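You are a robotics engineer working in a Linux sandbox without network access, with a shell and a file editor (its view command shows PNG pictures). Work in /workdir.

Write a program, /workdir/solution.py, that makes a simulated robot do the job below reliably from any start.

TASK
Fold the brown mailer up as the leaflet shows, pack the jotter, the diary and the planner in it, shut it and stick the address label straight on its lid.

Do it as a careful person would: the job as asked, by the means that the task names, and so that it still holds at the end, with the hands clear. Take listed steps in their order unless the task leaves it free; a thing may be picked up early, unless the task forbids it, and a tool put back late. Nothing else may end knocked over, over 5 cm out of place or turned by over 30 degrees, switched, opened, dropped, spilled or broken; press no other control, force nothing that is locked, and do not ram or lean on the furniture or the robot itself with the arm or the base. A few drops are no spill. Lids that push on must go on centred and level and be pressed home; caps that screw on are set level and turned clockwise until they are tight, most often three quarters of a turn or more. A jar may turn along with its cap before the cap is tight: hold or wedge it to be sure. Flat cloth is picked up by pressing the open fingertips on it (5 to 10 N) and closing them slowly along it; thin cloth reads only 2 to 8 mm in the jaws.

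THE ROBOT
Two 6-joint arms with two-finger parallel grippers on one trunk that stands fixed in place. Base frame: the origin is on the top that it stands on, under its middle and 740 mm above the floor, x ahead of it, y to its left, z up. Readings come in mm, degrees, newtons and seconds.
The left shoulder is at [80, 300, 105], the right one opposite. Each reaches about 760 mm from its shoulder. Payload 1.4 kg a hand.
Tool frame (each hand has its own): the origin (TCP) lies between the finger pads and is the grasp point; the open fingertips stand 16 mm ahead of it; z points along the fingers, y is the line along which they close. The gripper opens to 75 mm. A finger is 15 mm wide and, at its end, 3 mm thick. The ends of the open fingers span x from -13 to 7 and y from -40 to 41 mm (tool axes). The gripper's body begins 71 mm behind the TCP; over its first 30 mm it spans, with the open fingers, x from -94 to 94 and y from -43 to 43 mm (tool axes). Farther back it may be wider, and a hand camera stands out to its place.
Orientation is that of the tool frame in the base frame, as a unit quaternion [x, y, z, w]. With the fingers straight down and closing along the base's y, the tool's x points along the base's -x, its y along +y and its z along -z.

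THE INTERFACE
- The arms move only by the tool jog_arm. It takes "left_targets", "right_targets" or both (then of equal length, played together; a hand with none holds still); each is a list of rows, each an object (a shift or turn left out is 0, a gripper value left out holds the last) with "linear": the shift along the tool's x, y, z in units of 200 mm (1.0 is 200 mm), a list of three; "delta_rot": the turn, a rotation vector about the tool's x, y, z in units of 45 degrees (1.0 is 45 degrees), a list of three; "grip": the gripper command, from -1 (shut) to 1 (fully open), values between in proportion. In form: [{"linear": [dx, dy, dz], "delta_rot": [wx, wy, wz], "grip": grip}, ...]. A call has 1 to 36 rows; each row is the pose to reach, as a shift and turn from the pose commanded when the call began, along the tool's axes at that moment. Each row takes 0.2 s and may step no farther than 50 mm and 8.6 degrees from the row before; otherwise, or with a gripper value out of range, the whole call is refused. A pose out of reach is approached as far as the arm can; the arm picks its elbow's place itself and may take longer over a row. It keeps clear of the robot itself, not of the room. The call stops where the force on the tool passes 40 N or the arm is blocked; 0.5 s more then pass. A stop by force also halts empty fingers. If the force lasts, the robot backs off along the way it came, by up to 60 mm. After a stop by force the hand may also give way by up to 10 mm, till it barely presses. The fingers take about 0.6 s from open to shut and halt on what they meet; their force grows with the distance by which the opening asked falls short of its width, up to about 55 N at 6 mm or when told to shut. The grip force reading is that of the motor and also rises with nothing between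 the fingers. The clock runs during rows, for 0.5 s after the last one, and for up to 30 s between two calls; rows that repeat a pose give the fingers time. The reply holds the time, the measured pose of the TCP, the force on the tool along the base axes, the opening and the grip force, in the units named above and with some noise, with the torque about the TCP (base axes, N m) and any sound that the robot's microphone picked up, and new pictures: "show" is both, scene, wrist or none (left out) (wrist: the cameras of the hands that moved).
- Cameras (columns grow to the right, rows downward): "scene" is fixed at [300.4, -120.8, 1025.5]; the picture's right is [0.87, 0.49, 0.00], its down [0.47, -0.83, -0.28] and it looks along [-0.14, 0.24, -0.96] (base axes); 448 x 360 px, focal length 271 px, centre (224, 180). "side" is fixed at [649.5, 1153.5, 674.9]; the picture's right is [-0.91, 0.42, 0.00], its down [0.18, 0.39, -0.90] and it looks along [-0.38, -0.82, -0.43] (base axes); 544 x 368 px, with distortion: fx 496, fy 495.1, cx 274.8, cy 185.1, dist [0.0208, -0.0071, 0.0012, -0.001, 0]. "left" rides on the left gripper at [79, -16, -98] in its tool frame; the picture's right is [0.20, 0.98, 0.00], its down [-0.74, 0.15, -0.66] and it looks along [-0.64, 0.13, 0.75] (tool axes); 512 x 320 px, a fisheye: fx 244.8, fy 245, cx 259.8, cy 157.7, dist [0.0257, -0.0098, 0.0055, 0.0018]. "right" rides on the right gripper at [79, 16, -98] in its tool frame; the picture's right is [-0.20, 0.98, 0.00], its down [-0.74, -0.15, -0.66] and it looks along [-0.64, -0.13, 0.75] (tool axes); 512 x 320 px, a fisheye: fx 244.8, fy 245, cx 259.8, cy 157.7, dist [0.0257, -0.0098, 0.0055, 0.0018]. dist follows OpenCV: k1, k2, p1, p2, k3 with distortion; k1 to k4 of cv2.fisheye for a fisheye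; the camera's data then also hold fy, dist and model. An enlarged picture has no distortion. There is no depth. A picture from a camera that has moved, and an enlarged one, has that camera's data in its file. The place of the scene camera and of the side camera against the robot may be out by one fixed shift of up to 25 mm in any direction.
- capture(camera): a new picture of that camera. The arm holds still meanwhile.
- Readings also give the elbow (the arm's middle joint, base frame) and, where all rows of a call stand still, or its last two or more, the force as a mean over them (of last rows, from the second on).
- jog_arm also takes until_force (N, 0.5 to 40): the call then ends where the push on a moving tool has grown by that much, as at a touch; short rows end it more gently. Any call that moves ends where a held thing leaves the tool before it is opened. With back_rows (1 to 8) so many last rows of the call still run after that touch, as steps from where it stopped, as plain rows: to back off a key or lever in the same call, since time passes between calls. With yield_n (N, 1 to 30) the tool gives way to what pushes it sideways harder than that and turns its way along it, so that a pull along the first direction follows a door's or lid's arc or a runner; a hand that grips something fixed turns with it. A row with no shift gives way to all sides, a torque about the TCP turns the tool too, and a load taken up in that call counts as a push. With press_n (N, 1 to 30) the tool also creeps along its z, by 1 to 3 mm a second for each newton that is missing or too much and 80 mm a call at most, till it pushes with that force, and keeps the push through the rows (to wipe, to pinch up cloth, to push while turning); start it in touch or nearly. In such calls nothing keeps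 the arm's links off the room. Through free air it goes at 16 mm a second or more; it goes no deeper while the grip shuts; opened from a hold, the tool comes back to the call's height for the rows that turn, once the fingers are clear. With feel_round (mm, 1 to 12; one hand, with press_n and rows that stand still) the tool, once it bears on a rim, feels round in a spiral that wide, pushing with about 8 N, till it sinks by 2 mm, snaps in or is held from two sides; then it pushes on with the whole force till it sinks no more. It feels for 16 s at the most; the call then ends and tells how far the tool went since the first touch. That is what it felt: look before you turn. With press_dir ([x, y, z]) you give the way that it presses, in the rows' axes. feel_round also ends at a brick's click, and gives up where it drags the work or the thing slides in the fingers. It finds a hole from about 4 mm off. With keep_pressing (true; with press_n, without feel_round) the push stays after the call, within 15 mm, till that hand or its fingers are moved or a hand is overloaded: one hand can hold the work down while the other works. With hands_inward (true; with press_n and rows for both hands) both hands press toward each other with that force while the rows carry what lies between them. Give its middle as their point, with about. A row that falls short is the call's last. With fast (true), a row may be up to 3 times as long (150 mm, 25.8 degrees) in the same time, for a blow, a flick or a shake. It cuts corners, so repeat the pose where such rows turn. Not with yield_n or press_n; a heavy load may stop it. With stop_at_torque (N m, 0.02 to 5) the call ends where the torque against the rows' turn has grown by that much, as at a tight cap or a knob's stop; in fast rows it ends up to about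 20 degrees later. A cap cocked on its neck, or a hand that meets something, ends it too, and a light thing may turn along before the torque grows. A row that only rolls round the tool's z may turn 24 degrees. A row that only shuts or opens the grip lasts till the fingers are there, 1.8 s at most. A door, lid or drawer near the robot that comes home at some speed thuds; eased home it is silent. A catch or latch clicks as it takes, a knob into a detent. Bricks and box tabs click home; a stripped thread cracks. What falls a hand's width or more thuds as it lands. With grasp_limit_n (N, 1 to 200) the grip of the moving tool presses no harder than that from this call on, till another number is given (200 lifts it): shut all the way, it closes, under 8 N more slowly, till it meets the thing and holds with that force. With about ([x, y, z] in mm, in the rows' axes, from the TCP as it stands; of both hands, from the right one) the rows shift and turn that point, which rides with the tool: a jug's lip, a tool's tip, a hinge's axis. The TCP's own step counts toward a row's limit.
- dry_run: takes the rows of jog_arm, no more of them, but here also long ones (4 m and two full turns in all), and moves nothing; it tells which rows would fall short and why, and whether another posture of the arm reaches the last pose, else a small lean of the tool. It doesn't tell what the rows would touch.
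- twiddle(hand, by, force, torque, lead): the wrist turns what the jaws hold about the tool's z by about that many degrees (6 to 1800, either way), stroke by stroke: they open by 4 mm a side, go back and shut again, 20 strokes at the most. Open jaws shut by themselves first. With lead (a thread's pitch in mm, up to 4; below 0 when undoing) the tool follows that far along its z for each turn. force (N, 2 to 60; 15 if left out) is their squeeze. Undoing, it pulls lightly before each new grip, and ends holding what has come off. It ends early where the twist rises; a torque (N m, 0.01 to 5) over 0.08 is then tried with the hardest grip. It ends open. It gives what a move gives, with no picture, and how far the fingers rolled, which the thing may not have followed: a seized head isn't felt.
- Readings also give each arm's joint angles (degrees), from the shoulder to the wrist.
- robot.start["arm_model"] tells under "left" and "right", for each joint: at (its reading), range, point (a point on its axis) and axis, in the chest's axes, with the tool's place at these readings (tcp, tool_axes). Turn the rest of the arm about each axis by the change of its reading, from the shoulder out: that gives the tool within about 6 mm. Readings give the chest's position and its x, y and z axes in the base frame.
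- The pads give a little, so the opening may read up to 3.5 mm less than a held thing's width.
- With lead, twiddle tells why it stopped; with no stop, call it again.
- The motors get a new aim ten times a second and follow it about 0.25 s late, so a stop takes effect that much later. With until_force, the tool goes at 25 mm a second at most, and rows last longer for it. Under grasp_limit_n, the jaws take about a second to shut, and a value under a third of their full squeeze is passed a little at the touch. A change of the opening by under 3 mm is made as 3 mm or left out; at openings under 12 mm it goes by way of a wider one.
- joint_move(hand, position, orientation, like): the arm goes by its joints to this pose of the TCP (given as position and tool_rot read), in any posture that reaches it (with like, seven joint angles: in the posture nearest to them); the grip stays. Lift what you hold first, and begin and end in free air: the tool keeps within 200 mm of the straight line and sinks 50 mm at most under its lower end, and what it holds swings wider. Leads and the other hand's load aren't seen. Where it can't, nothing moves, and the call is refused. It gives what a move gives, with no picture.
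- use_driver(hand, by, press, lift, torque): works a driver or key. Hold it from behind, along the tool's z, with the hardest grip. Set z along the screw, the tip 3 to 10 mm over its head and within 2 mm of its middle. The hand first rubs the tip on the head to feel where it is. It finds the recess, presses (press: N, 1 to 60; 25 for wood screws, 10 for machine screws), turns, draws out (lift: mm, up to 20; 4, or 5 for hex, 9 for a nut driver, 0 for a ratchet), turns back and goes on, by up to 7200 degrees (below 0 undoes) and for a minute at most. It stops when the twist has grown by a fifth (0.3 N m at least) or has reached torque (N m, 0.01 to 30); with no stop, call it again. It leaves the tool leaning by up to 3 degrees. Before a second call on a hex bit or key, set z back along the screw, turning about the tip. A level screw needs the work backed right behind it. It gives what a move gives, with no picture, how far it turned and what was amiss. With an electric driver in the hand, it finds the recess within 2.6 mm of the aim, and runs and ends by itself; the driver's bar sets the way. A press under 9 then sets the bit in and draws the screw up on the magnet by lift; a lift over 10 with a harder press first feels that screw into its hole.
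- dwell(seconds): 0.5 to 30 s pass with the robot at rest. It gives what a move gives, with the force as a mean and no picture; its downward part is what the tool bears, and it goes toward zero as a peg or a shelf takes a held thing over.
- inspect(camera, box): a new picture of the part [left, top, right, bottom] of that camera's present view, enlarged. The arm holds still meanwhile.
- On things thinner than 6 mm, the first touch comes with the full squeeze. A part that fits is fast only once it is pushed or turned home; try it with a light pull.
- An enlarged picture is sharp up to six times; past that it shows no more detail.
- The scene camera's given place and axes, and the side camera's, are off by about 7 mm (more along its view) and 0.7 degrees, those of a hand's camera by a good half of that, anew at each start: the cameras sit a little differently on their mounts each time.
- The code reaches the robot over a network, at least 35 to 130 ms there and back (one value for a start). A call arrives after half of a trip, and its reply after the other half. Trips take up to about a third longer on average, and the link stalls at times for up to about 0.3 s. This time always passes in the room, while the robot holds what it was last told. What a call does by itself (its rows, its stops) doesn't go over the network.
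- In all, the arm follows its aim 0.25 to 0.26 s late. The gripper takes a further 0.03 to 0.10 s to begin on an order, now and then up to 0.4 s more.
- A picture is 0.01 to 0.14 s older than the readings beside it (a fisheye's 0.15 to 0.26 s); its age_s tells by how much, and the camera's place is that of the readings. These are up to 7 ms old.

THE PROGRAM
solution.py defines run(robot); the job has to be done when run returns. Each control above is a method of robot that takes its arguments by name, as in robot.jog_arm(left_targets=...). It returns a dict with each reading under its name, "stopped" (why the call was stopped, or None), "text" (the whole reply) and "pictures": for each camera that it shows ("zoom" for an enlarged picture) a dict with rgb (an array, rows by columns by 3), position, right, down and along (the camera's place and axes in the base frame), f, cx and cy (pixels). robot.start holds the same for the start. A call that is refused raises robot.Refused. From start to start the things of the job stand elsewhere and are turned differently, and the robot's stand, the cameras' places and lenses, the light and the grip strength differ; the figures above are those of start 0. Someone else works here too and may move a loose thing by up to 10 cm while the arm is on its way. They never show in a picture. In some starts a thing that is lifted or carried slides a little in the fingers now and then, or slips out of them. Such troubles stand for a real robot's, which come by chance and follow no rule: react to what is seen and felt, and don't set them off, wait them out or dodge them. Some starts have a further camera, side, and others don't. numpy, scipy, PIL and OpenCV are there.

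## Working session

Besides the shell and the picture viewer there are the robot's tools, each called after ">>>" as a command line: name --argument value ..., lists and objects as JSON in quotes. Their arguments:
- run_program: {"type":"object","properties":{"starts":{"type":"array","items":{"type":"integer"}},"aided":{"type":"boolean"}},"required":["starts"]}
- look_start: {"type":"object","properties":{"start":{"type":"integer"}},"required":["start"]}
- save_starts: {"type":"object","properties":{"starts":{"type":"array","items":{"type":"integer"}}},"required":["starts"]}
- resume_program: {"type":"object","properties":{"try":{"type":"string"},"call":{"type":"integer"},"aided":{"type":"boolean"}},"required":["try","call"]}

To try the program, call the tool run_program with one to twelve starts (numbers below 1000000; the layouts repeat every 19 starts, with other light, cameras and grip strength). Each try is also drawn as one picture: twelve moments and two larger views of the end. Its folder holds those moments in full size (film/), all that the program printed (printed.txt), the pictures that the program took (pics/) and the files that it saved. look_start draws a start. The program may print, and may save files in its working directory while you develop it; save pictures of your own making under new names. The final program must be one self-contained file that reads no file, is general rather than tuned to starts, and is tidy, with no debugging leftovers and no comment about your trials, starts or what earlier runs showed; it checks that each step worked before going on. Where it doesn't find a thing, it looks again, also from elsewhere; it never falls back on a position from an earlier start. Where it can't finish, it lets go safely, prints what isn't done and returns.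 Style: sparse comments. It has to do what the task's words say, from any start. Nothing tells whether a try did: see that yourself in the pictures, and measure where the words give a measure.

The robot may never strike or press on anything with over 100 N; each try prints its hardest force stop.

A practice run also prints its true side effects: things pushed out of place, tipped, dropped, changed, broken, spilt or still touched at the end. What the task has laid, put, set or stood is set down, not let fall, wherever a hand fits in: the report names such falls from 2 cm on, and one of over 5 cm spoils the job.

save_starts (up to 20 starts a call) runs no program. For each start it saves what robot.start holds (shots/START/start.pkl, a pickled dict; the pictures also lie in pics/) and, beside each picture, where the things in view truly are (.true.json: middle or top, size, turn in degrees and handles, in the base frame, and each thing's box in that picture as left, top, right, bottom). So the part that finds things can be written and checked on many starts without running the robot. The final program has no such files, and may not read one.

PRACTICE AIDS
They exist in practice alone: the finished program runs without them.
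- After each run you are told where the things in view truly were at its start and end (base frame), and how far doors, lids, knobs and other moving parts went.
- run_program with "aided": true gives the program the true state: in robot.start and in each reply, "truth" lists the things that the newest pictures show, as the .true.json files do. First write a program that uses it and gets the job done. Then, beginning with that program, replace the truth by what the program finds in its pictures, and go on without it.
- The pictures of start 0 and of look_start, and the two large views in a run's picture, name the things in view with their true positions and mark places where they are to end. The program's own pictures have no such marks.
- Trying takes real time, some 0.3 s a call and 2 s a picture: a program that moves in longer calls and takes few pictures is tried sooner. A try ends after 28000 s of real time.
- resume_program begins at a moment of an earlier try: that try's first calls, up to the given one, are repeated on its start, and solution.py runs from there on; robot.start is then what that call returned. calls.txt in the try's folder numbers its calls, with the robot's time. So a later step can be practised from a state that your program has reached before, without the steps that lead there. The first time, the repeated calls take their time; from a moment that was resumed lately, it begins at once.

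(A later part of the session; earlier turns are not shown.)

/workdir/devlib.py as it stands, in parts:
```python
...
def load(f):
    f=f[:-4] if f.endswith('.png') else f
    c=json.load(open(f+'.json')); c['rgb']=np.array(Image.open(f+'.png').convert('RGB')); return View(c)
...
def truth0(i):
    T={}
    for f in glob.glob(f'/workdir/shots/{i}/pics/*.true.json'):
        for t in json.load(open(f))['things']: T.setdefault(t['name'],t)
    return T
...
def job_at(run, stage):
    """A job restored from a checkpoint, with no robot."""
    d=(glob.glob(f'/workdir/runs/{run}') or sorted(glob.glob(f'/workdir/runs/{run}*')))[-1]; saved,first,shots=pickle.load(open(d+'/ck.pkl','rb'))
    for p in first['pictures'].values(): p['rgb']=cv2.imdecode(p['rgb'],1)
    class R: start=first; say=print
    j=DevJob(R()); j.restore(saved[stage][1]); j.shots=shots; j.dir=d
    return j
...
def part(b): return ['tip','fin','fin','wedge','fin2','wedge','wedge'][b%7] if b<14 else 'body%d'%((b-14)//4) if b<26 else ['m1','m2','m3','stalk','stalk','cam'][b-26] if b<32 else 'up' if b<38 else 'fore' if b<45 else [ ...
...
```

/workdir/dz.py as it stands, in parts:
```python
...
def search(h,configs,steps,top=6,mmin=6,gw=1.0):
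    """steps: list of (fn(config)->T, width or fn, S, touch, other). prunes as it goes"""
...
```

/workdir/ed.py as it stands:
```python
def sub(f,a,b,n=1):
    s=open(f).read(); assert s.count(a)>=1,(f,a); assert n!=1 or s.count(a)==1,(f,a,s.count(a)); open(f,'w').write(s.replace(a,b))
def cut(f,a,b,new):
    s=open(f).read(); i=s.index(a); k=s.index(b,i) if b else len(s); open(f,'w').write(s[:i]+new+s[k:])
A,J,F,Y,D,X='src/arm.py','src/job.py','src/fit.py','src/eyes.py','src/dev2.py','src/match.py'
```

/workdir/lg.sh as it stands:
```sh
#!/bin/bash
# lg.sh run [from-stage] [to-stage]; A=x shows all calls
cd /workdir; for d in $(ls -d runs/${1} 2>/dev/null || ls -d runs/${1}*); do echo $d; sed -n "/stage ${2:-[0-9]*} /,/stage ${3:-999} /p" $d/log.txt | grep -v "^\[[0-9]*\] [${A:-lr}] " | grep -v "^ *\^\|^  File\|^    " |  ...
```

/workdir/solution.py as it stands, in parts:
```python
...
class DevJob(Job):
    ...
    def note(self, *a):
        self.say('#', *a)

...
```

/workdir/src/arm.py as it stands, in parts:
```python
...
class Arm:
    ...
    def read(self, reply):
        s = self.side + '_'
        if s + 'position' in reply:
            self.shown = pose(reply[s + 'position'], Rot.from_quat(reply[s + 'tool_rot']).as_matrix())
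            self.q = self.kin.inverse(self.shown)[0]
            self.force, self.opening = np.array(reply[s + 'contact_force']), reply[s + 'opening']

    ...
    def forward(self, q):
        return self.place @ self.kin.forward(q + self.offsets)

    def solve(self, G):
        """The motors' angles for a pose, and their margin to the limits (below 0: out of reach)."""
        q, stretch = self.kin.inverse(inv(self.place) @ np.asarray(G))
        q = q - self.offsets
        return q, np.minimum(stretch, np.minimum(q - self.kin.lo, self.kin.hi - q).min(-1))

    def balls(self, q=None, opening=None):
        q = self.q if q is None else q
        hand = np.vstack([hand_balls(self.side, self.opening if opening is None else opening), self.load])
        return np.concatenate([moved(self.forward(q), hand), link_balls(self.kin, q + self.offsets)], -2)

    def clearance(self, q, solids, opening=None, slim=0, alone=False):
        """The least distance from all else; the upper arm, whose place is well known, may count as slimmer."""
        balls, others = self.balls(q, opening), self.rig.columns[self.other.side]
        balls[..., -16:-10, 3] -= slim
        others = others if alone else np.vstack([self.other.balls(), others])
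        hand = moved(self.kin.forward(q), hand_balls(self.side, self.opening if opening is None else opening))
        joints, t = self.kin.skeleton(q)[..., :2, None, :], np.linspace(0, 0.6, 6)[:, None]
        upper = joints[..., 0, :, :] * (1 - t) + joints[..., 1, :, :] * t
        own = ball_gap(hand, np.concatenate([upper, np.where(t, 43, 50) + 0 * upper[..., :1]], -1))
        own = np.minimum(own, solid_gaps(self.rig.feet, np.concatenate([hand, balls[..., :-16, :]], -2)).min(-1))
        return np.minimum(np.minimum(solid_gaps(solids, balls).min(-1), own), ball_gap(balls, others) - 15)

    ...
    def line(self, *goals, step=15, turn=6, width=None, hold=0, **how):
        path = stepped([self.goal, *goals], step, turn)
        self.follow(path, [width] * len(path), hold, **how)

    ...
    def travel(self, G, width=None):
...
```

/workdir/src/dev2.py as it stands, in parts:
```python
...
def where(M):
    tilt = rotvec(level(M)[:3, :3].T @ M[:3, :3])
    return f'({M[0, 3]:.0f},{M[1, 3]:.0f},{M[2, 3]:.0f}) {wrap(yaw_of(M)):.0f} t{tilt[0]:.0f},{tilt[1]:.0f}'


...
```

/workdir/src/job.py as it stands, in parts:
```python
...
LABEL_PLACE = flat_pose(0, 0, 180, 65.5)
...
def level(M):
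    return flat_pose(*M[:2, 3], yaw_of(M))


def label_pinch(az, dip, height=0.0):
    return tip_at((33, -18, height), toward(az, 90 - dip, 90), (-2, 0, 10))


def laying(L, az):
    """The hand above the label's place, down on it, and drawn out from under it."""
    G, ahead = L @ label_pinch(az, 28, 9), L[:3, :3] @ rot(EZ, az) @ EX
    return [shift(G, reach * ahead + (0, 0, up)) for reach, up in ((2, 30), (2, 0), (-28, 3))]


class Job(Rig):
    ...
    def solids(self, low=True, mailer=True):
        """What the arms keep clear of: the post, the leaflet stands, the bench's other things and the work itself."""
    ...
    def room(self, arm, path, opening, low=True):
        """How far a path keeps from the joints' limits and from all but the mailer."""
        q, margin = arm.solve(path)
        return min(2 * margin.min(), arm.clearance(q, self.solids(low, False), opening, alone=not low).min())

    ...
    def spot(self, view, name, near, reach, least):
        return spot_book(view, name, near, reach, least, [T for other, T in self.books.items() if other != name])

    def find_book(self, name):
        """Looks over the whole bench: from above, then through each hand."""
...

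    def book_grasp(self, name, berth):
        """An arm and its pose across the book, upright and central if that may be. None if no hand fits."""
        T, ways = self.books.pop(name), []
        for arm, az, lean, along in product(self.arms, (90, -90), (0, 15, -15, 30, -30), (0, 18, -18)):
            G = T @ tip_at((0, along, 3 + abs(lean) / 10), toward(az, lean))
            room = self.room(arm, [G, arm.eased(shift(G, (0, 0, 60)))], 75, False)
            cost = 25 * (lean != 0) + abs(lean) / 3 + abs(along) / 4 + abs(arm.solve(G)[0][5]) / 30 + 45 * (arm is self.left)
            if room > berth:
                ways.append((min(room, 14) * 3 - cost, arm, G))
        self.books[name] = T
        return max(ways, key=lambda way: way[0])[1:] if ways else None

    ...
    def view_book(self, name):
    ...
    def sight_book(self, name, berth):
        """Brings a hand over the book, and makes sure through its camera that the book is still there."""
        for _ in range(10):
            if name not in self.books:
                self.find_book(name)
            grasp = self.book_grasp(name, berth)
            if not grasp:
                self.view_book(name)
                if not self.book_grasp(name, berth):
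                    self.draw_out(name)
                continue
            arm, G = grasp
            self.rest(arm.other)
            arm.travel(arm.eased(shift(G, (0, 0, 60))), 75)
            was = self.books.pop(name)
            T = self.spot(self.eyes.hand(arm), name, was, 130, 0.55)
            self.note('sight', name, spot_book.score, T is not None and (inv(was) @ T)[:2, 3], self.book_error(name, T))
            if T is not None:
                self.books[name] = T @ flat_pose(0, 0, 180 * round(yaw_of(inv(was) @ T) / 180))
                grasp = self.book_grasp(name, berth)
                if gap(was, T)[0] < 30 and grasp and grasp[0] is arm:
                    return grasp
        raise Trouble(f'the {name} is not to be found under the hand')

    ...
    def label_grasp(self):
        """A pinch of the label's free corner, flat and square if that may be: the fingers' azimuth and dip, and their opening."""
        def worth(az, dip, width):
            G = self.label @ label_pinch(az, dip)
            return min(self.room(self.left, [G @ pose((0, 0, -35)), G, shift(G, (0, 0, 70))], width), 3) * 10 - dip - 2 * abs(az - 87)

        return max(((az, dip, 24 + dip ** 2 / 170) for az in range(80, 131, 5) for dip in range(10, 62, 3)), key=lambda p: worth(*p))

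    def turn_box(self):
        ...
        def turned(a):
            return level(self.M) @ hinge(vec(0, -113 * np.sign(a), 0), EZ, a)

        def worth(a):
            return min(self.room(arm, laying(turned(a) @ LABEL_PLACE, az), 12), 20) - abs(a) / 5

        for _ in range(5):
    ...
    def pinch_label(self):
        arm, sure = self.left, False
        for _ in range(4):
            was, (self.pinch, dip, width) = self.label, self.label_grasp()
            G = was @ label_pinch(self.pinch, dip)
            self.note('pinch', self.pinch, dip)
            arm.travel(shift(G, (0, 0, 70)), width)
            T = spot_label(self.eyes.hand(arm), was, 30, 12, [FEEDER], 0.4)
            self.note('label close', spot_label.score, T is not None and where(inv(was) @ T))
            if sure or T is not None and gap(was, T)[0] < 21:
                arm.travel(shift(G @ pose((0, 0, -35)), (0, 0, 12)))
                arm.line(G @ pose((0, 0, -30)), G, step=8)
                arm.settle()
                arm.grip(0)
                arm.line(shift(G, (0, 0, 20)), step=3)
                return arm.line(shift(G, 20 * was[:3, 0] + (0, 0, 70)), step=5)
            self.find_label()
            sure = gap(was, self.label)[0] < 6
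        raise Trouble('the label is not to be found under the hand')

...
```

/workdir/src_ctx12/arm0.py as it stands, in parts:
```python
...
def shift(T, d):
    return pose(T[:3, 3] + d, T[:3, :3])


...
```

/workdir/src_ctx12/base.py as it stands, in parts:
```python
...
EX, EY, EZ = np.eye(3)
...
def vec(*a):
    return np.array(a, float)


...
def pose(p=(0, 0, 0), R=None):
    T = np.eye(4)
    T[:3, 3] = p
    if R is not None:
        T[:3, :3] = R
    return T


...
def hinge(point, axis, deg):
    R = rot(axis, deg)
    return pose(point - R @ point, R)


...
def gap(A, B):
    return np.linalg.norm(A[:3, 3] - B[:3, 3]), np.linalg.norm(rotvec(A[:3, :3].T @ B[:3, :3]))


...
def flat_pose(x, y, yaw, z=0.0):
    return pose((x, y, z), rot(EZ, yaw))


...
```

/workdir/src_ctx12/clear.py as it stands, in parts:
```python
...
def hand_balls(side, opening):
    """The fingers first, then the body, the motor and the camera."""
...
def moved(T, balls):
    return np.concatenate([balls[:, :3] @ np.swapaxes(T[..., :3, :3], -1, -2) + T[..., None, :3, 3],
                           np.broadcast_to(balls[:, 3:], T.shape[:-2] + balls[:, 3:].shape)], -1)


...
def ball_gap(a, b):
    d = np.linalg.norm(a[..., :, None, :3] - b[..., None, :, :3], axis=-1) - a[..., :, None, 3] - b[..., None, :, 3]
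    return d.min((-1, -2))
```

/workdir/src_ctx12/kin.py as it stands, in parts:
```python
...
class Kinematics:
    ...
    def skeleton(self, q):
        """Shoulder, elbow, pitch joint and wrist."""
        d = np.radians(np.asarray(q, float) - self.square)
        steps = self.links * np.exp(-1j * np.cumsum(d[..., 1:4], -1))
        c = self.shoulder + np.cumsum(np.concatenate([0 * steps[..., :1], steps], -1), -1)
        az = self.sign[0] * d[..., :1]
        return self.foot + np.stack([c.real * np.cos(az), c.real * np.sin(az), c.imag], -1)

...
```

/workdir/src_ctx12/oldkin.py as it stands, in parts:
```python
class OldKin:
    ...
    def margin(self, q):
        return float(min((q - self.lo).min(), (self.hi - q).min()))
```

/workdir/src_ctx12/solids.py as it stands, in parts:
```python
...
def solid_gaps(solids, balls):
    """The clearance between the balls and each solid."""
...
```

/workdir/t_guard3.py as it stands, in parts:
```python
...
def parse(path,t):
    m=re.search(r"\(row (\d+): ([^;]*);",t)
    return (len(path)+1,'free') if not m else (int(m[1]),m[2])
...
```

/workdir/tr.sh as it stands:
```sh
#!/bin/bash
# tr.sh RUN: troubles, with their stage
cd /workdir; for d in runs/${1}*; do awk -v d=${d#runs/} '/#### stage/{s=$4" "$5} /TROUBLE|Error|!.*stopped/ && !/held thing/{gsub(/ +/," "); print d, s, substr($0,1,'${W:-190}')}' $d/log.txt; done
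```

```bash
cd /workdir; cp -r src src_ctx13; ./tr.sh 081 | head -30; grep -h "# pinch" runs/081*/log.txt | tr '\n' ' '; A=x N=32 ./lg.sh 081_start56 27; N=28 ./lg.sh 081_start47 1
```

```text
081_start47 1 clear_table [94] # TROUBLE the planner is not to be found under the hand
081_start47 1 clear_table [151] # TROUBLE the planner is not to be found under the hand
081_start47 1 clear_table [208] # TROUBLE the planner is not to be found under the hand
081_start56 27 fetch_label [453] # TROUBLE the left arm: row 1 (row 1: the arm would meet the robot's body; short by 19.0 mm and 1.0 degrees)
081_start56 27 fetch_label [478] # TROUBLE the left arm: row 1 (row 1: the arm would meet the robot's body; short by 20.0 mm and 1.0 degrees)
081_start56 27 fetch_label [503] # TROUBLE no free way for the left arm
[442] # pinch 90 40 [448] # pinch 85 10 [444] # pinch 85 13 [443] # pinch 85 10 [428] # pinch 90 22 [458] # pinch 85 31 [439] # pinch 85 10 [440] # pinch 90 49 [447] # pinch 90 49 [442] # pinch 85 10 [437] # pinch 85 31 [439] # pinch 85 25 [465] # pinch 85 25 [491] # pinch 85 25 runs/081_start56
[439] stage 27 fetch_label 21:41:49
[439] pinch 85 25
[440] l 1263.6 [196, 206, 113] e [0, 0, 2] 0 F [0, 0, -1] o 28.0 
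[441] l 1269.8 [112, 515, 147] e [0, -1, -2] 0 F [2, -1, 1] o 28.0 
[442] l 1270.8 [112, 516, 148] e [1, 0, -1] 1 F [-2, -1, -1] o 28.0 
[443] label close 0.63 (8,5,0) 6
[444] ! 1272.5 [117, 490, 113] e [1, 6, 7] 1 F [0, 0, 1] o 28.0 {'left a': "row 5 (row 5: MEET the robot's body; short by 4.0 mm and 0.0 degrees)"}
[445] ! 1273.3 [117, 490, 113] e [1, 6, 7] 1 F [1, 1, 2] o 28.0 {'left a': "row 1 (row 1: MEET the robot's body; short by 8.0 mm and 1.0 degrees)"}
[446] l 1274.8 [112, 515, 148] e [0, -1, 0] 1 F [0, 0, -1] o 28.0 
[447] ! 1276.4 [116, 490, 111] e [0, 6, 5] 1 F [0, 0, 0] o 28.0 {'left a': "row 5 (row 5: MEET the robot's body; short by 6.0 mm and 0.0 degrees)"}
[448] ! 1277.2 [116, 490, 111] e [0, 6, 5] 1 F [0, 0, 0] o 28.0 {'left a': "row 1 (row 1: MEET the robot's body; short by 7.0 mm and 1.0 degrees)"}
[449] ! 1278.0 [116, 490, 111] e [0, 6, 5] 1 F [0, 0, 0] o 28.0 {'left a': "row 1 (row 1: MEET the robot's body; short by 7.0 mm and 1.0 degrees)"}
[450] ! 1278.8 [116, 490, 111] e [0, 6, 5] 1 F [0, 0, 0] o 28.0 {'left a': "row 1 (row 1: MEET the robot's body; short by 7.0 mm and 1.0 degrees)"}
[451] ! 1279.5 [116, 490, 111] e [0, 6, 5] 1 F [1, 0, 0] o 28.0 {'left a': "row 1 (row 1: MEET the robot's body; short by 8.0 mm and 1.0 degrees)"}
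[452] ! 1280.3 [116, 490, 111] e [5, -25, 32] 1 F [-1, 1, 0] o 28.0 {'left a': "row 1 (row 1: MEET the robot's body; short by 12.0 mm and 1.0 degrees)"}
[453] ! 1281.1 [116, 490, 111] e [5, -25, 32] 1 F [0, 0, -1] o 28.0 {'left a': "row 1 (row 1: MEET the robot's body; short by 19.0 mm and 1.0 degrees)"}
[453] TROUBLE the left arm: row 1 (row 1: MEET the robot's body; short by 19.0 mm and 1.0 degrees)
[454] r 1281.8 [500, -268, 189] e [0, 2, -1] 0 F [0, 0, 0] o 74.6 
[455] r 1283.0 [478, -270, 221] e [0, 1, -2] 0 F [0, 0, -2] o 74.6 
[456] r 1284.0 [500, -270, 191] e [0, 0, 1] 0 F [1, 0, 2] o 74.6 
[457] look (226,95,0) 63 f=89 b=91 l=91 tk=89 w+=103 | m10 err (1,0,-0) -0 
[458] look (226,95,0) 63 f=89 b=91 l=91 tk=89 w+=103 | m4 err (1,0,-0) -0 
[459] l 1292.4 [242, 121, 120] e [53, 40, 5] 17 F [-2, -1, 2] o 28.0 
[460] l 1295.0 [189, 81, 114] e [0, -1, -1] 0 F [2, 1, -1] o 28.0 
[461] in place 5.56 5.49 0.2
[462] held label 0.05 False
[463] l 1301.8 [331, 170, 210] e [1, 0, 0] 1 F [-2, 1, -1] o 28.0 
[465] label 0.92 (3,-2,0) 0
[465] pinch 85 25
[466] l 1307.6 [110, 514, 150] e [-2, -1, 0] 1 F [1, 0, 1] o 28.0 
[467] label close 0.61 (8,3,0) -6
[468] ! 1309.3 [117, 490, 112] e [0, 6, 6] 1 F [1, 1, 2] o 28.0 {'left a': "row 5 (row 5: MEET the robot's body; short by 5.0 mm and 0.0 degrees)"}
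runs/081_start47
[42] stage 1 clear_table 21:26:45
[43] find jotter 0.69 (0,1,0) -0
[44] find diary 0.83 (0,6,0) -0
[45] find planner 0.67 (3,-0,0) -0
[47] clutter 0.81 [213.0, -290.0] None
[49] sight jotter 0.82 [-36.3, -10.5] (9,10,0) 1
[51] sight jotter 0.83 [-13.5, -5.5] (-4,4,0) 1
[62] sight diary 0.88 [-2.5, 0.0] (-2,6,0) 2
[75] sight planner 0.83 [0.0, 3.0] (3,3,0) -0
[77] view planner 0.65 (-1,-4,0) -0
[79] sight planner 0.84 [2.5, 5.5] (2,2,0) -0
[81] view planner 0.64 (-2,-3,0) -0
[83] sight planner 0.83 [5.5, 5.5] (3,2,0) -0
[85] view planner 0.65 (-2,-4,0) -0
[87] sight planner 0.82 [5.5, 5.5] (3,1,0) -0
[90] view planner 0.65 (-1,-3,0) -0
[92] sight planner 0.83 [4.0, 4.0] (3,1,0) -0
[94] view planner 0.65 (-1,-3,0) -0
[94] TROUBLE the planner is not to be found under the hand
[101] look (259,204,0) 5  | m7 err (-0,-0,-0) -1 
[102] find jotter 0.66 (-3,-3,0) 1
[103] find diary 0.77 (4,-3,0) 179
[104] find planner 0.67 (3,-0,0) -0
[106] clutter 0.80 [213.0, -290.0] None
[108] sight jotter 0.84 [-4.0, 1.5] (-7,-2,0) -1
[120] sight diary 0.87 [-2.5, -5.5] (7,2,0) -179
[132] sight planner 0.83 [0.0, 2.5] (3,2,0) -0
[134] view planner 0.65 (-1,-4,0) -0
```

```bash
cd /workdir && cat > t_x.py <<'E'
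from devlib import *
def detail(j,arm,q,opening):
    hand=moved(arm.kin.forward(q),hand_balls(arm.side,opening))
    joints,t=arm.kin.skeleton(q)[...,:2,None,:],np.linspace(0,0.6,6)[:,None]
    upper=joints[0]*(1-t)+joints[1]*t; upper=np.c_[upper,np.where(t,43,50)]
    d=np.linalg.norm(hand[:,None,:3]-upper[None,:,:3],axis=-1)-hand[:,None,3]-upper[None,:,3]
    i,k=np.unravel_index(d.argmin(),d.shape)
    f=solid_gaps(j.feet,hand[:,None,:]).min(-1)
    col=np.linalg.norm(hand[:,None,:3]-j.columns[arm.side][None,:,:3],axis=-1)-hand[:,None,3]-60
    c=np.unravel_index(col.argmin(),col.shape)
    return f'own {d.min():.0f} {part(i)} t{k} | feet {f.min():.0f} {part(f.argmin())} | col {col.min():.0f} {part(c[0])} z{c[1]}', np.round(q).tolist()
import collections
for d in sorted(glob.glob('runs/08[01]*')+glob.glob('runs/079*')):
    L=pickle.load(open(d+'/log.pkl','rb')); j=None; seen=set()
    for n,(name,kw,r) in enumerate(L):
        for k,v in r.items():
            if 'out of reach' in k and "robot's body" in str(v):
                side=k.split()[0]
                if j is None: j=job_at(d[5:],1)
                arm=j.left if side=='left' else j.right
                arm.read(r); key=tuple(np.round(arm.q/6))
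                if key in seen: continue
                seen.add(key); print(d[5:],n,side,np.round(arm.shown[:3,3]),*detail(j,arm,arm.q,arm.opening))
E
python3 t_x.py | head -30
```

```text
079_start10 447 left [130. 130.  77.] own 9 cam t1 | feet 59 body2 | col 19 cam z2 [102.0, -13.0, 136.0, 58.0, 126.0, -9.0]
080_start26 513 left [186. 139.  84.] own 12 cam t0 | feet 23 body2 | col 5 cam z2 [99.0, -43.0, 162.0, 25.0, 144.0, -31.0]
080_start29 196 right [130.  34. 140.] own 174 m3 t2 | feet 162 tip | col 187 m3 z2 [81.0, -22.0, 133.0, 20.0, 110.0, 63.0]
081_start56 444 left [112. 484. 124.] own 12 cam t2 | feet 47 fin2 | col 10 cam z2 [-18.0, -37.0, 154.0, 45.0, 156.0, -23.0]
```

```bash
cd /workdir && cat > e1.py <<'E'
from ed import *
sub(A,'''        own = ball_gap(hand, np.concatenate([upper, np.where(t, 43, 50) + 0 * upper[..., :1]], -1))
        own = np.minimum(own, solid_gaps(self.rig.feet, np.concatenate([hand, balls[..., :-16, :]], -2)).min(-1))
''','''        own = solid_gaps(self.rig.feet, np.concatenate([hand, balls[..., :-16, :]], -2)).min(-1)
        hand[..., -1, 3] += 11  # the robot keeps its camera farther from the upper arm
        own = np.minimum(own, ball_gap(hand, np.concatenate([upper, np.where(t, 43, 50) + 0 * upper[..., :1]], -1)))
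''')
sub(J,'''            return min(self.room(self.left, [G @ pose((0, 0, -35)), G, shift(G, (0, 0, 70))], width), 3) * 10 - dip - 2 * abs(az - 87)
''','''            return min(self.room(self.left, [*pinching(G), shift(G, (0, 0, 70))], width), 4) * 10 - dip - 2 * abs(az - 87)
''')
sub(J,'''                arm.travel(shift(G @ pose((0, 0, -35)), (0, 0, 12)))
                arm.line(G @ pose((0, 0, -30)), G, step=8)
''','''                arm.travel(pinching(G)[0])
                arm.line(*pinching(G)[1:], step=8)
''')
sub(J,'''def laying(L, az):''','''def pinching(G):
    return [shift(G @ pose((0, 0, -33)), (0, 0, 8)), G @ pose((0, 0, -28)), G]


def laying(L, az):''')
sub(J,'''            was = self.books.pop(name)
            T = self.spot(self.eyes.hand(arm), name, was, 130, 0.55)
''','''            was = self.books.pop(name)
            T = self.spot(self.eyes.hand(arm), name, was, 130, 0.55)
''')
sub(J,'''                grasp = self.book_grasp(name, berth)
                if gap(was, T)[0] < 30 and grasp and grasp[0] is arm:
                    return grasp
''','''                grasp = self.book_grasp(name, berth, [arm])
                if gap(was, T)[0] < 30:
                    if grasp:
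                        return grasp
                    doubt += 5
''')
sub(J,'''        for _ in range(10):
            if name not in self.books:
                self.find_book(name)
            grasp = self.book_grasp(name, berth)
            if not grasp:
                self.view_book(name)
                if not self.book_grasp(name, berth):
''','''        doubt = 0
        for _ in range(12):
            if name not in self.books:
                self.find_book(name)
            grasp = self.book_grasp(name, berth + doubt, self.arms)
            if not grasp:
                self.view_book(name)
                if not self.book_grasp(name, berth + doubt, self.arms):
''')
sub(J,"def book_grasp(self, name, berth):","def book_grasp(self, name, berth, arms):")
sub(J,"in product(self.arms, (90, -90), (0, 15, -15, 30, -30)","in product(arms, (90, -90), (0, 15, -15, 30, -30)")
E
python3 e1.py; cat > t_x.py <<'E'
from devlib import *
j=job_at('081_start56',27); arm=j.left
rng=np.random.default_rng(0)
for s in list(range(19)):
    t=truth0(s)['address label']; out=[]
    for k in range(3):
        j.label=flat_pose(*(t['centre'][:2]+rng.normal(size=2)*6*(k>0)),t['yaw']-90+rng.normal()*2*(k>0),75)
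        az,dip,w=j.label_grasp(); G=j.label@label_pinch(az,dip)
        out.append((az,dip,round(float(j.room(arm,pinching(G)+[shift(G,(0,0,70))],w)))))
    print(s,where(j.label),out)
j=job_at('080_start26',27); arm=j.left
for az in (85,90,100,110,120):
    print(az,' '.join('%4d'%j.room(arm,laying(level(j.M)@hinge(vec(0,-113*np.sign(a),0),EZ,a)@LABEL_PLACE,az),12) for a in range(0,55,3)))
E
python3 t_x.py
```

```text
0 (57,512,75) -0 t0,0 [(90, 40, 7), (90, 43, 7), (90, 37, 5)]
1 (213,472,75) 16 t0,0 [(90, 25, 4), (90, 22, 6), (90, 25, 4)]
2 (241,466,75) 9 t0,0 [(90, 22, 7), (85, 16, 3), (90, 19, 6)]
3 (227,482,75) 18 t0,0 [(85, 16, 3), (85, 16, 3), (85, 16, 3)]
4 (243,459,75) -6 t0,0 [(95, 13, 5), (90, 13, 6), (90, 10, 8)]
5 (169,510,75) 22 t0,0 [(90, 16, 8), (90, 16, 8), (90, 16, 8)]
6 (329,453,75) -2 t0,0 [(90, 10, 8), (90, 10, 8), (90, 16, 8)]
7 (122,531,75) -5 t0,0 [(90, 28, 5), (85, 19, 3), (90, 28, 4)]
8 (156,523,75) 1 t0,0 [(85, 37, 5), (85, 40, 4), (85, 34, 5)]
9 (261,504,75) -2 t0,0 [(90, 10, 8), (90, 10, 8), (90, 10, 8)]
10 (282,510,75) -3 t0,0 [(90, 10, 8), (90, 10, 8), (90, 10, 8)]
11 (297,458,75) -10 t0,0 [(90, 10, 8), (90, 10, 8), (90, 10, 8)]
12 (145,464,75) -27 t0,0 [(90, 55, 5), (85, 55, 4), (90, 52, 5)]
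13 (206,478,75) 13 t0,0 [(90, 22, 7), (90, 19, 4), (90, 19, 6)]
14 (194,467,75) 28 t0,0 [(85, 37, 4), (85, 43, 6), (85, 34, 5)]
15 (124,637,75) 12 t0,0 [(90, 10, 8), (90, 10, 8), (90, 10, 8)]
16 (315,452,75) -14 t0,0 [(90, 10, 8), (90, 10, 8), (90, 10, 8)]
17 (226,517,75) -1 t0,0 [(90, 10, 8), (90, 10, 8), (90, 10, 8)]
18 (75,542,75) 16 t0,0 [(85, 31, 4), (85, 31, 4), (85, 31, 4)]
85  -75  -41  -75  -77  -41  -29  -10   -2    7   11   16   10    7    7    5  -11  -28  -41  -52
90  -40  -77  -79  -42  -29  -11   -3    7   12   11    5    2    1    4  -11  -27  -41  -52  -52
100  -80  -41  -28  -11   -3    6   12    5   -2   -6   -8   -5   -9  -25  -39  -52  -54  -60  -62
110  -21  -10   -2    7   11    0   -8  -13  -15  -13  -10  -25  -39  -54  -58  -65  -59  -57  -51
120   -1    8    9   -1  -11  -18  -21  -19  -12  -27  -41  -56  -63  -63  -55  -52  -48  -40  -39
```

```bash
cd /workdir && cat > e1.py <<'E'
from ed import *
sub(J,'''            return min(self.room(arm, laying(turned(a) @ LABEL_PLACE, az), 12), 20) - abs(a) / 5
''','''            q, margin = arm.solve(laying(turned(a) @ LABEL_PLACE, az))
            return min(2 * margin.min(), arm.clearance(q, self.solids(True, False), 12).min() + 10, 20) - abs(a) / 5
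''')
sub(J,"range(80, 131, 5) for dip","(85, 90) for dip")
E
python3 e1.py; cat > t_x.py <<'E'
from devlib import *
j=job_at('080_start26',27); arm=j.left
for az in (85,90):
    o=[]
    for a in range(18,49,3):
        q,m=arm.solve(laying(level(j.M)@hinge(vec(0,-113*np.sign(a),0),EZ,a)@LABEL_PLACE,az))
        o.append('%d:%d/%d'%(a,m.min(),arm.clearance(q,j.solids(True,False),12).min()))
    print(az,*o)
E
python3 t_x.py; grep -h "# turn" runs/081*/log.txt | awk '{printf "%s/%s/%s ", $4,$5,$6} END{print ""}'; grep -h "held label\|stuck" runs/081*/log.txt | cut -d'#' -f2 | paste - - | cut -c1-120
```

```text
85 18:0/-10 21:2/-2 24:3/7 27:5/17 30:8/16 33:11/10 36:14/7 39:17/7 42:21/5 45:25/-11 48:29/-28
90 18:2/-3 21:4/7 24:6/13 27:8/11 30:11/5 33:14/2 36:18/1 39:22/4 42:26/-11 45:29/-27 48:29/-41
33/13.4/-59.5 0/20.0/20.0 33/13.4/-83.3 0/20.0/20.0 33/13.4/-81.1 0/20.0/20.0 36/12.8/-68.8 0/20.0/20.0 30/11.9/-39.0 -9/18.2/11.0 0/20.0/20.0 30/14.0/-45.6 0/20.0/20.0 33/13.4/-67.2 0/20.0/20.0 30/14.0/-46.4 0/20.0/20.0 36/12.8/-107.5 -6/18.8/15.7 36/12.8/-83.1 0/20.0/20.0 36/12.8/-75.5 0/20.0/20.0 
 held label 0.70677376 (-3,-1,-0) 5 t0,-0	 stuck 0.59018946 (0,0,0) -1 t0,0
 held label 0.7120385 (-6,-2,0) 1 t-0,0	 stuck 0.6070175 (-2,1,0) -1 t0,0
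 held label 0.6229305 (-5,0,0) 1 t0,-0	 stuck 0.5377598 (-2,3,0) 1 t0,0
 held label 0.7249713 (-4,-0,0) 1 t0,0	 stuck 0.5700798 (-3,-1,0) 2 t0,0
 held label 0.68976545 (-6,-6,0) 2 t0,-0	 stuck 0.59398365 (-5,-6,0) 2 t0,0
 held label 0.7146597 (-1,-1,0) 4 t0,-0	 stuck 0.56127024 (1,1,0) -3 t0,0
 held label 0.6846986 (1,-1,0) 1 t-0,-0	 stuck 0.5855546 (4,-2,0) 1 t0,0
 held label 0.6087351 (-10,-5,0) 7 t0,0	 stuck 0.50946283 (2,-0,0) -2 t0,0
 held label 0.70141983 (-5,-3,0) 2 t-0,0	 stuck 0.5766368 (-4,-5,0) 4 t0,0
 held label 0.6626997 (-7,1,0) 4 t-0,-0	 stuck 0.5680685 (3,2,0) -3 t0,0
 held label 0.0503273 False	 held label 0.04525709 False
```

```bash
cd /workdir && cat > final.py <<'E'
"""Builds the finished solution.py."""
import re, py_compile
parts = [open(f'src/{f}.py').read().strip('\n') for f in 'base kin solids mailer camera fit match arm eyes job main'.split()]
text = '\n\n\n'.join(parts) + '\n'
text = ''.join(l for l in text.splitlines(True) if not re.search(r'self\.note\(|spot_\w+\.score = |import least_squares', l))
assert 'note(' not in text and '.score' not in text
open('solution.py', 'w').write(text)
py_compile.compile('solution.py', doraise=True)
print(len(text.splitlines()), 'lines')
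E
python3 final.py; head -12 solution.py; python3 - <<'E'
import ast,builtins
src=open('/workdir/solution.py').read(); t=ast.parse(src)
names={n.id for n in ast.walk(t) if isinstance(n,ast.Name) and isinstance(n.ctx,ast.Load)}
attrs={n.attr for n in ast.walk(t) if isinstance(n,ast.Attribute) and isinstance(n.ctx,ast.Load)}
defs={n.name for n in ast.walk(t) if isinstance(n,(ast.FunctionDef,ast.ClassDef))}
stored={n.id for n in ast.walk(t) if isinstance(n,ast.Name) and isinstance(n.ctx,ast.Store)}
args={a.arg for n in ast.walk(t) if isinstance(n,ast.arguments) for a in n.args+n.kwonlyargs+[x for x in (n.vararg,n.kwarg) if x]}
print('undefined',names-defs-stored-args-set(dir(builtins)))
print('unused defs',defs-names-attrs)
print('unused stored',stored-names)
sattr={n.attr for n in ast.walk(t) if isinstance(n,ast.Attribute) and isinstance(n.ctx,ast.Store)}
print('unused attrs',sattr-attrs)
E
```

```text
1929 lines
import math
import re
from contextlib import suppress
from itertools import product
import numpy as np
import cv2
from scipy.spatial.transform import Rotation as Rot

EX, EY, EZ = np.eye(3)
DOWN = np.diag([-1.0, 1.0, -1.0])
JOINTS = [0, 1, 3, 4, 5, 6]

undefined {'Rot', 're', 'refusal', 'cv2', 'product', 'trouble', 'math', 'suppress', 'np'}
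unused defs set()
unused stored {'heard', '_', 'freedom', 'SPEED'}
unused attrs {'force', 'scale'}
```

>>> run_program --starts '[66,75,58,61,63,68,72,73,74,57,64,69]'

```text
start 66: the program ran to its end; ended at 1475 s after 528 calls; force stops 0; side effects: none; picture: runs/082_start66/film.png
truly, at the start (base frame, mm): brown mailer middle [257.0, 202.0, 2.0], turned 94.0 degrees; jotter middle [284.0, -107.0, 8.0], turned 90.0 degrees; brown mailer inside top [253.0, 202.0, 3.0], turned 94.0 degrees; diary middle [173.0, -138.0, 8.0], turned 80.0 degrees; planner middle [7.0, -160.0, 8.0], turned 92.0 degrees; address label middle [253.0, 509.0, 75.0], turned 85.0 degrees; brown mailer right front ear middle [338.0, 330.0, 2.0], turned to -0.0 degrees (shut 90.0, open 0.0); brown mailer front wall middle [348.0, 209.0, 2.0], turned to -0.0 degrees (shut 90.0, open 0.0); brown mailer right outer wall middle [247.0, 333.0, 2.0], turned to -0.0 degrees (shut 90.0, open 0.0); brown mailer right wall top middle [244.0, 369.0, 2.0], turned to 0.0 degrees (shut 90.0, open 0.0); spare roller middle [208.0, -300.0, 17.0], turned 90.0 degrees; brown mailer right inner wall middle [241.0, 404.0, 2.0], turned to 0.0 degrees (shut 90.0, open 0.0); brown mailer left front ear middle [357.0, 89.0, 2.0], turned to -0.0 degrees (shut 90.0, open 0.0); brown mailer right back ear middle [158.0, 316.0, 2.0], turned to 0.0 degrees (shut 90.0, open 0.0); brown mailer back wall middle [166.0, 195.0, 2.0], turned to -0.0 degrees (shut 90.0, open 0.0); brown mailer left outer wall middle [267.0, 72.0, 2.0], turned to -0.0 degrees (shut 90.0, open 0.0)
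truly, at the end (base frame, mm): brown mailer middle [218.0, 100.0, 2.0], turned 145.0 degrees; jotter middle [223.0, 100.0, 11.0], turned 58.0 degrees; brown mailer inside top [216.0, 96.0, 3.0], turned 145.0 degrees; diary middle [219.0, 105.0, 26.0], turned 57.0 degrees; address label middle [221.0, 101.0, 66.0], turned -34.0 degrees; label feeder middle [210.0, 513.0, 38.0], turned 85.0 degrees; spare roller middle [208.0, -300.0, 17.0], turned 90.0 degrees; spindle nut middle [148.0, -450.0, 191.0], turned 90.0 degrees; bronze bush middle [148.0, -450.0, 178.0], turned 90.0 degrees; steel collar middle [148.0, -450.0, 167.0], turned 90.0 degrees; rubber roller middle [148.0, -450.0, 145.0], turned 90.0 degrees; worn roller middle [148.0, -450.0, 99.0], turned 90.0 degrees; brown mailer left wall top middle [296.0, 45.0, 67.0], turned to 81.1 degrees (shut 90.0, open 0.0); brown mailer left back ear middle [278.0, 19.0, 32.0], turned to 89.5 degrees (shut 90.0, open 0.0); brown mailer left outer wall middle [299.0, 43.0, 34.0], turned to 89.6 degrees (shut 90.0, open 0.0); rubber roller middle [148.0, -450.0, 53.0], turned 90.0 degrees
truly, parts that move: brown mailer right front ear turns from 90 (shut) to 0 (open) degrees: -0 at the start, -33.3 to 162.6 on the way, 89.5 at the end; brown mailer front wall turns from 90 (shut) to 0 (open) degrees: -0 at the start, -0 to 149.6 on the way, 89.3 at the end; brown mailer right outer wall turns from 90 (shut) to 0 (open) degrees: -0 at the start, -0.1 to 90.6 on the way, 89.6 at the end; brown mailer right wall top turns from 90 (shut) to 0 (open) degrees: 0 at the start, 0 to 81.1 on the way, 81.1 at the end; brown mailer right inner wall turns from 90 (shut) to 0 (open) degrees: 0 at the start, 0 to 102.7 on the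 way, 98.2 at the end; brown mailer left front ear turns from 90 (shut) to 0 (open) degrees: -0 at the start, -33.3 to 164.5 on the way, 89.5 at the end; brown mailer right back ear turns from 90 (shut) to 0 (open) degrees: 0 at the start, -14.4 to 163.9 on the way, 89.5 at the end; brown mailer back wall turns from 90 (shut) to 0 (open) degrees: -0 at the start, -1.1 to 148.4 on the way, 91.1 at the end
The mailer is folded, packed, shut and labelled.

start 75: the program ran to its end; ended at 1381 s after 501 calls; force stops 0; side effects: none; picture: runs/082_start75/film.png
truly, at the start (base frame, mm): brown mailer middle [234.0, 171.0, 2.0], turned 86.0 degrees; jotter middle [255.0, -159.0, 8.0], turned 106.0 degrees; brown mailer inside top [230.0, 171.0, 3.0], turned 86.0 degrees; diary middle [142.0, -140.0, 8.0], turned 112.0 degrees; planner middle [30.0, -107.0, 8.0], turned 93.0 degrees; address label middle [65.0, 536.0, 75.0], turned 104.0 degrees; brown mailer right front ear middle [332.0, 286.0, 2.0], turned to -0.0 degrees (shut 90.0, open 0.0); brown mailer front wall middle [325.0, 165.0, 2.0], turned to 0.0 degrees (shut 90.0, open 0.0); brown mailer right outer wall middle [242.0, 302.0, 2.0], turned to -0.0 degrees (shut 90.0, open 0.0); brown mailer right wall top middle [245.0, 338.0, 2.0], turned to 0.0 degrees (shut 90.0, open 0.0); brown mailer right inner wall middle [247.0, 373.0, 2.0], turned to 0.0 degrees (shut 90.0, open 0.0); spare roller middle [208.0, -300.0, 17.0], turned 90.0 degrees; brown mailer right back ear middle [152.0, 298.0, 2.0], turned to 0.0 degrees (shut 90.0, open 0.0); nylon spacer middle [148.0, -450.0, 122.0], turned 90.0 degrees; rubber roller middle [148.0, -450.0, 145.0], turned 90.0 degrees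; worn roller middle [148.0, -450.0, 99.0], turned 90.0 degrees
truly, at the end (base frame, mm): brown mailer middle [216.0, 98.0, 2.0], turned 152.0 degrees; jotter middle [218.0, 102.0, 11.0], turned 65.0 degrees; brown mailer inside top [214.0, 94.0, 3.0], turned 152.0 degrees; diary middle [215.0, 101.0, 26.0], turned 63.0 degrees; planner middle [218.0, 101.0, 42.0], turned 62.0 degrees; address label middle [217.0, 98.0, 66.0], turned -31.0 degrees; spare roller middle [208.0, -300.0, 17.0], turned 90.0 degrees; spindle nut middle [148.0, -450.0, 191.0], turned 90.0 degrees; bronze bush middle [148.0, -450.0, 178.0], turned 90.0 degrees; brown mailer left back ear middle [285.0, 25.0, 32.0], turned to 89.5 degrees (shut 90.0, open 0.0); steel collar middle [148.0, -450.0, 167.0], turned 90.0 degrees; brown mailer left wall top middle [300.0, 53.0, 67.0], turned to 80.5 degrees (shut 90.0, open 0.0); rubber roller middle [148.0, -450.0, 145.0], turned 90.0 degrees; nylon spacer middle [148.0, -450.0, 122.0], turned 90.0 degrees; worn roller middle [148.0, -450.0, 99.0], turned 90.0 degrees; brown mailer left outer wall middle [303.0, 51.0, 34.0], turned to 89.6 degrees (shut 90.0, open 0.0)
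truly, parts that move: brown mailer right front ear turns from 90 (shut) to 0 (open) degrees: -0 at the start, -29.9 to 163 on the way, 89.5 at the end; brown mailer front wall turns from 90 (shut) to 0 (open) degrees: 0 at the start, 0 to 148.8 on the way, 89.4 at the end; brown mailer right outer wall turns from 90 (shut) to 0 (open) degrees: -0 at the start, -0 to 90.6 on the way, 89.6 at the end; brown mailer right wall top turns from 90 (shut) to 0 (open) degrees: 0 at the start, 0 to 82.4 on the way, 82.4 at the end; brown mailer right inner wall turns from 90 (shut) to 0 (open) degrees: 0 at the start, 0 to 99.1 on the way, 96.9 at the end; brown mailer right back ear turns from 90 (shut) to 0 (open) degrees: 0 at the start, -14.2 to 164.1 on the way, 89.5 at the end; brown mailer back wall turns from 90 (shut) to 0 (open) degrees: -0 at the start, -0.9 to 148.3 on the way, 91 at the end; brown mailer left outer wall turns from 90 (shut) to 0 (open) degrees: -0 at the start, -0 to 90.7 on the way, 89.6 at the end
The mailer is folded, packed, shut and labelled.

start 58: the program ran to its end; ended at 1377 s after 522 calls; force stops 0; side effects: none; picture: runs/082_start58/film.png
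truly, at the start (base frame, mm): brown mailer middle [240.0, 153.0, 2.0], turned 84.0 degrees; jotter middle [303.0, -129.0, 8.0], turned 105.0 degrees; brown mailer inside top [236.0, 154.0, 3.0], turned 84.0 degrees; diary middle [193.0, -196.0, 8.0], turned 93.0 degrees; planner middle [83.0, -112.0, 8.0], turned 106.0 degrees; address label middle [217.0, 475.0, 75.0], turned 107.0 degrees; brown mailer right front ear middle [341.0, 265.0, 2.0], turned to -0.0 degrees (shut 90.0, open 0.0); spare roller middle [258.0, -350.0, 17.0], turned 90.0 degrees; brown mailer right wall top middle [256.0, 319.0, 2.0], turned to 0.0 degrees (shut 90.0, open 0.0); brown mailer right outer wall middle [253.0, 284.0, 2.0], turned to -0.0 degrees (shut 90.0, open 0.0); brown mailer right inner wall middle [259.0, 354.0, 2.0], turned to 0.0 degrees (shut 90.0, open 0.0); brown mailer front wall middle [331.0, 144.0, 2.0], turned to 0.0 degrees (shut 90.0, open 0.0); brown mailer right back ear middle [162.0, 283.0, 2.0], turned to 0.0 degrees (shut 90.0, open 0.0); rubber roller middle [198.0, -500.0, 145.0], turned 90.0 degrees; worn roller middle [198.0, -500.0, 99.0], turned 90.0 degrees; spindle nut middle [198.0, -500.0, 191.0], turned 90.0 degrees
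truly, at the end (base frame, mm): brown mailer middle [222.0, 84.0, 2.0], turned 137.0 degrees; jotter middle [228.0, 86.0, 11.0], turned 51.0 degrees; brown mailer inside top [220.0, 81.0, 3.0], turned 137.0 degrees; diary middle [221.0, 91.0, 26.0], turned 49.0 degrees; planner middle [221.0, 87.0, 42.0], turned 48.0 degrees; address label middle [221.0, 88.0, 66.0], turned -40.0 degrees; spare roller middle [258.0, -350.0, 17.0], turned 90.0 degrees; label feeder middle [176.0, 462.0, 38.0], turned 107.0 degrees; spindle nut middle [198.0, -500.0, 191.0], turned 90.0 degrees; rubber roller middle [198.0, -500.0, 145.0], turned 90.0 degrees; brown mailer left wall top middle [293.0, 20.0, 67.0], turned to 81.9 degrees (shut 90.0, open 0.0); worn roller middle [198.0, -500.0, 99.0], turned 90.0 degrees; brown mailer left back ear middle [271.0, -4.0, 32.0], turned to 89.5 degrees (shut 90.0, open 0.0); brown mailer left outer wall middle [295.0, 17.0, 34.0], turned to 89.6 degrees (shut 90.0, open 0.0); brown mailer left inner wall middle [290.0, 22.0, 36.0], turned to 97.4 degrees (shut 90.0, open 0.0); brown mailer left front ear middle [315.0, 44.0, 33.0], turned to 89.5 degrees (shut 90.0, open 0.0)
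truly, parts that move: brown mailer right front ear turns from 90 (shut) to 0 (open) degrees: -0 at the start, -29.1 to 164.4 on the way, 89.5 at the end; brown mailer right wall top turns from 90 (shut) to 0 (open) degrees: 0 at the start, 0 to 83.8 on the way, 83.7 at the end; brown mailer right outer wall turns from 90 (shut) to 0 (open) degrees: -0 at the start, -0 to 90.6 on the way, 89.6 at the end; brown mailer right inner wall turns from 90 (shut) to 0 (open) degrees: 0 at the start, 0 to 99.6 on the way, 95.6 at the end; brown mailer front wall turns from 90 (shut) to 0 (open) degrees: 0 at the start, 0 to 148.6 on the way, 89.4 at the end; brown mailer right back ear turns from 90 (shut) to 0 (open) degrees: 0 at the start, -13.9 to 162.9 on the way, 89.5 at the end; brown mailer left inner wall turns from 90 (shut) to 0 (open) degrees: 0 at the start, 0 to 100.1 on the way, 97.4 at the end; brown mailer left front ear turns from 90 (shut) to 0 (open) degrees: -0 at the start, -29.1 to 164.3 on the way, 89.5 at the end
The mailer is folded, packed, shut and labelled.

start 61: the program ran to its end; ended at 888 s after 356 calls; force stops 0; side effects: none; picture: runs/082_start61/film.png
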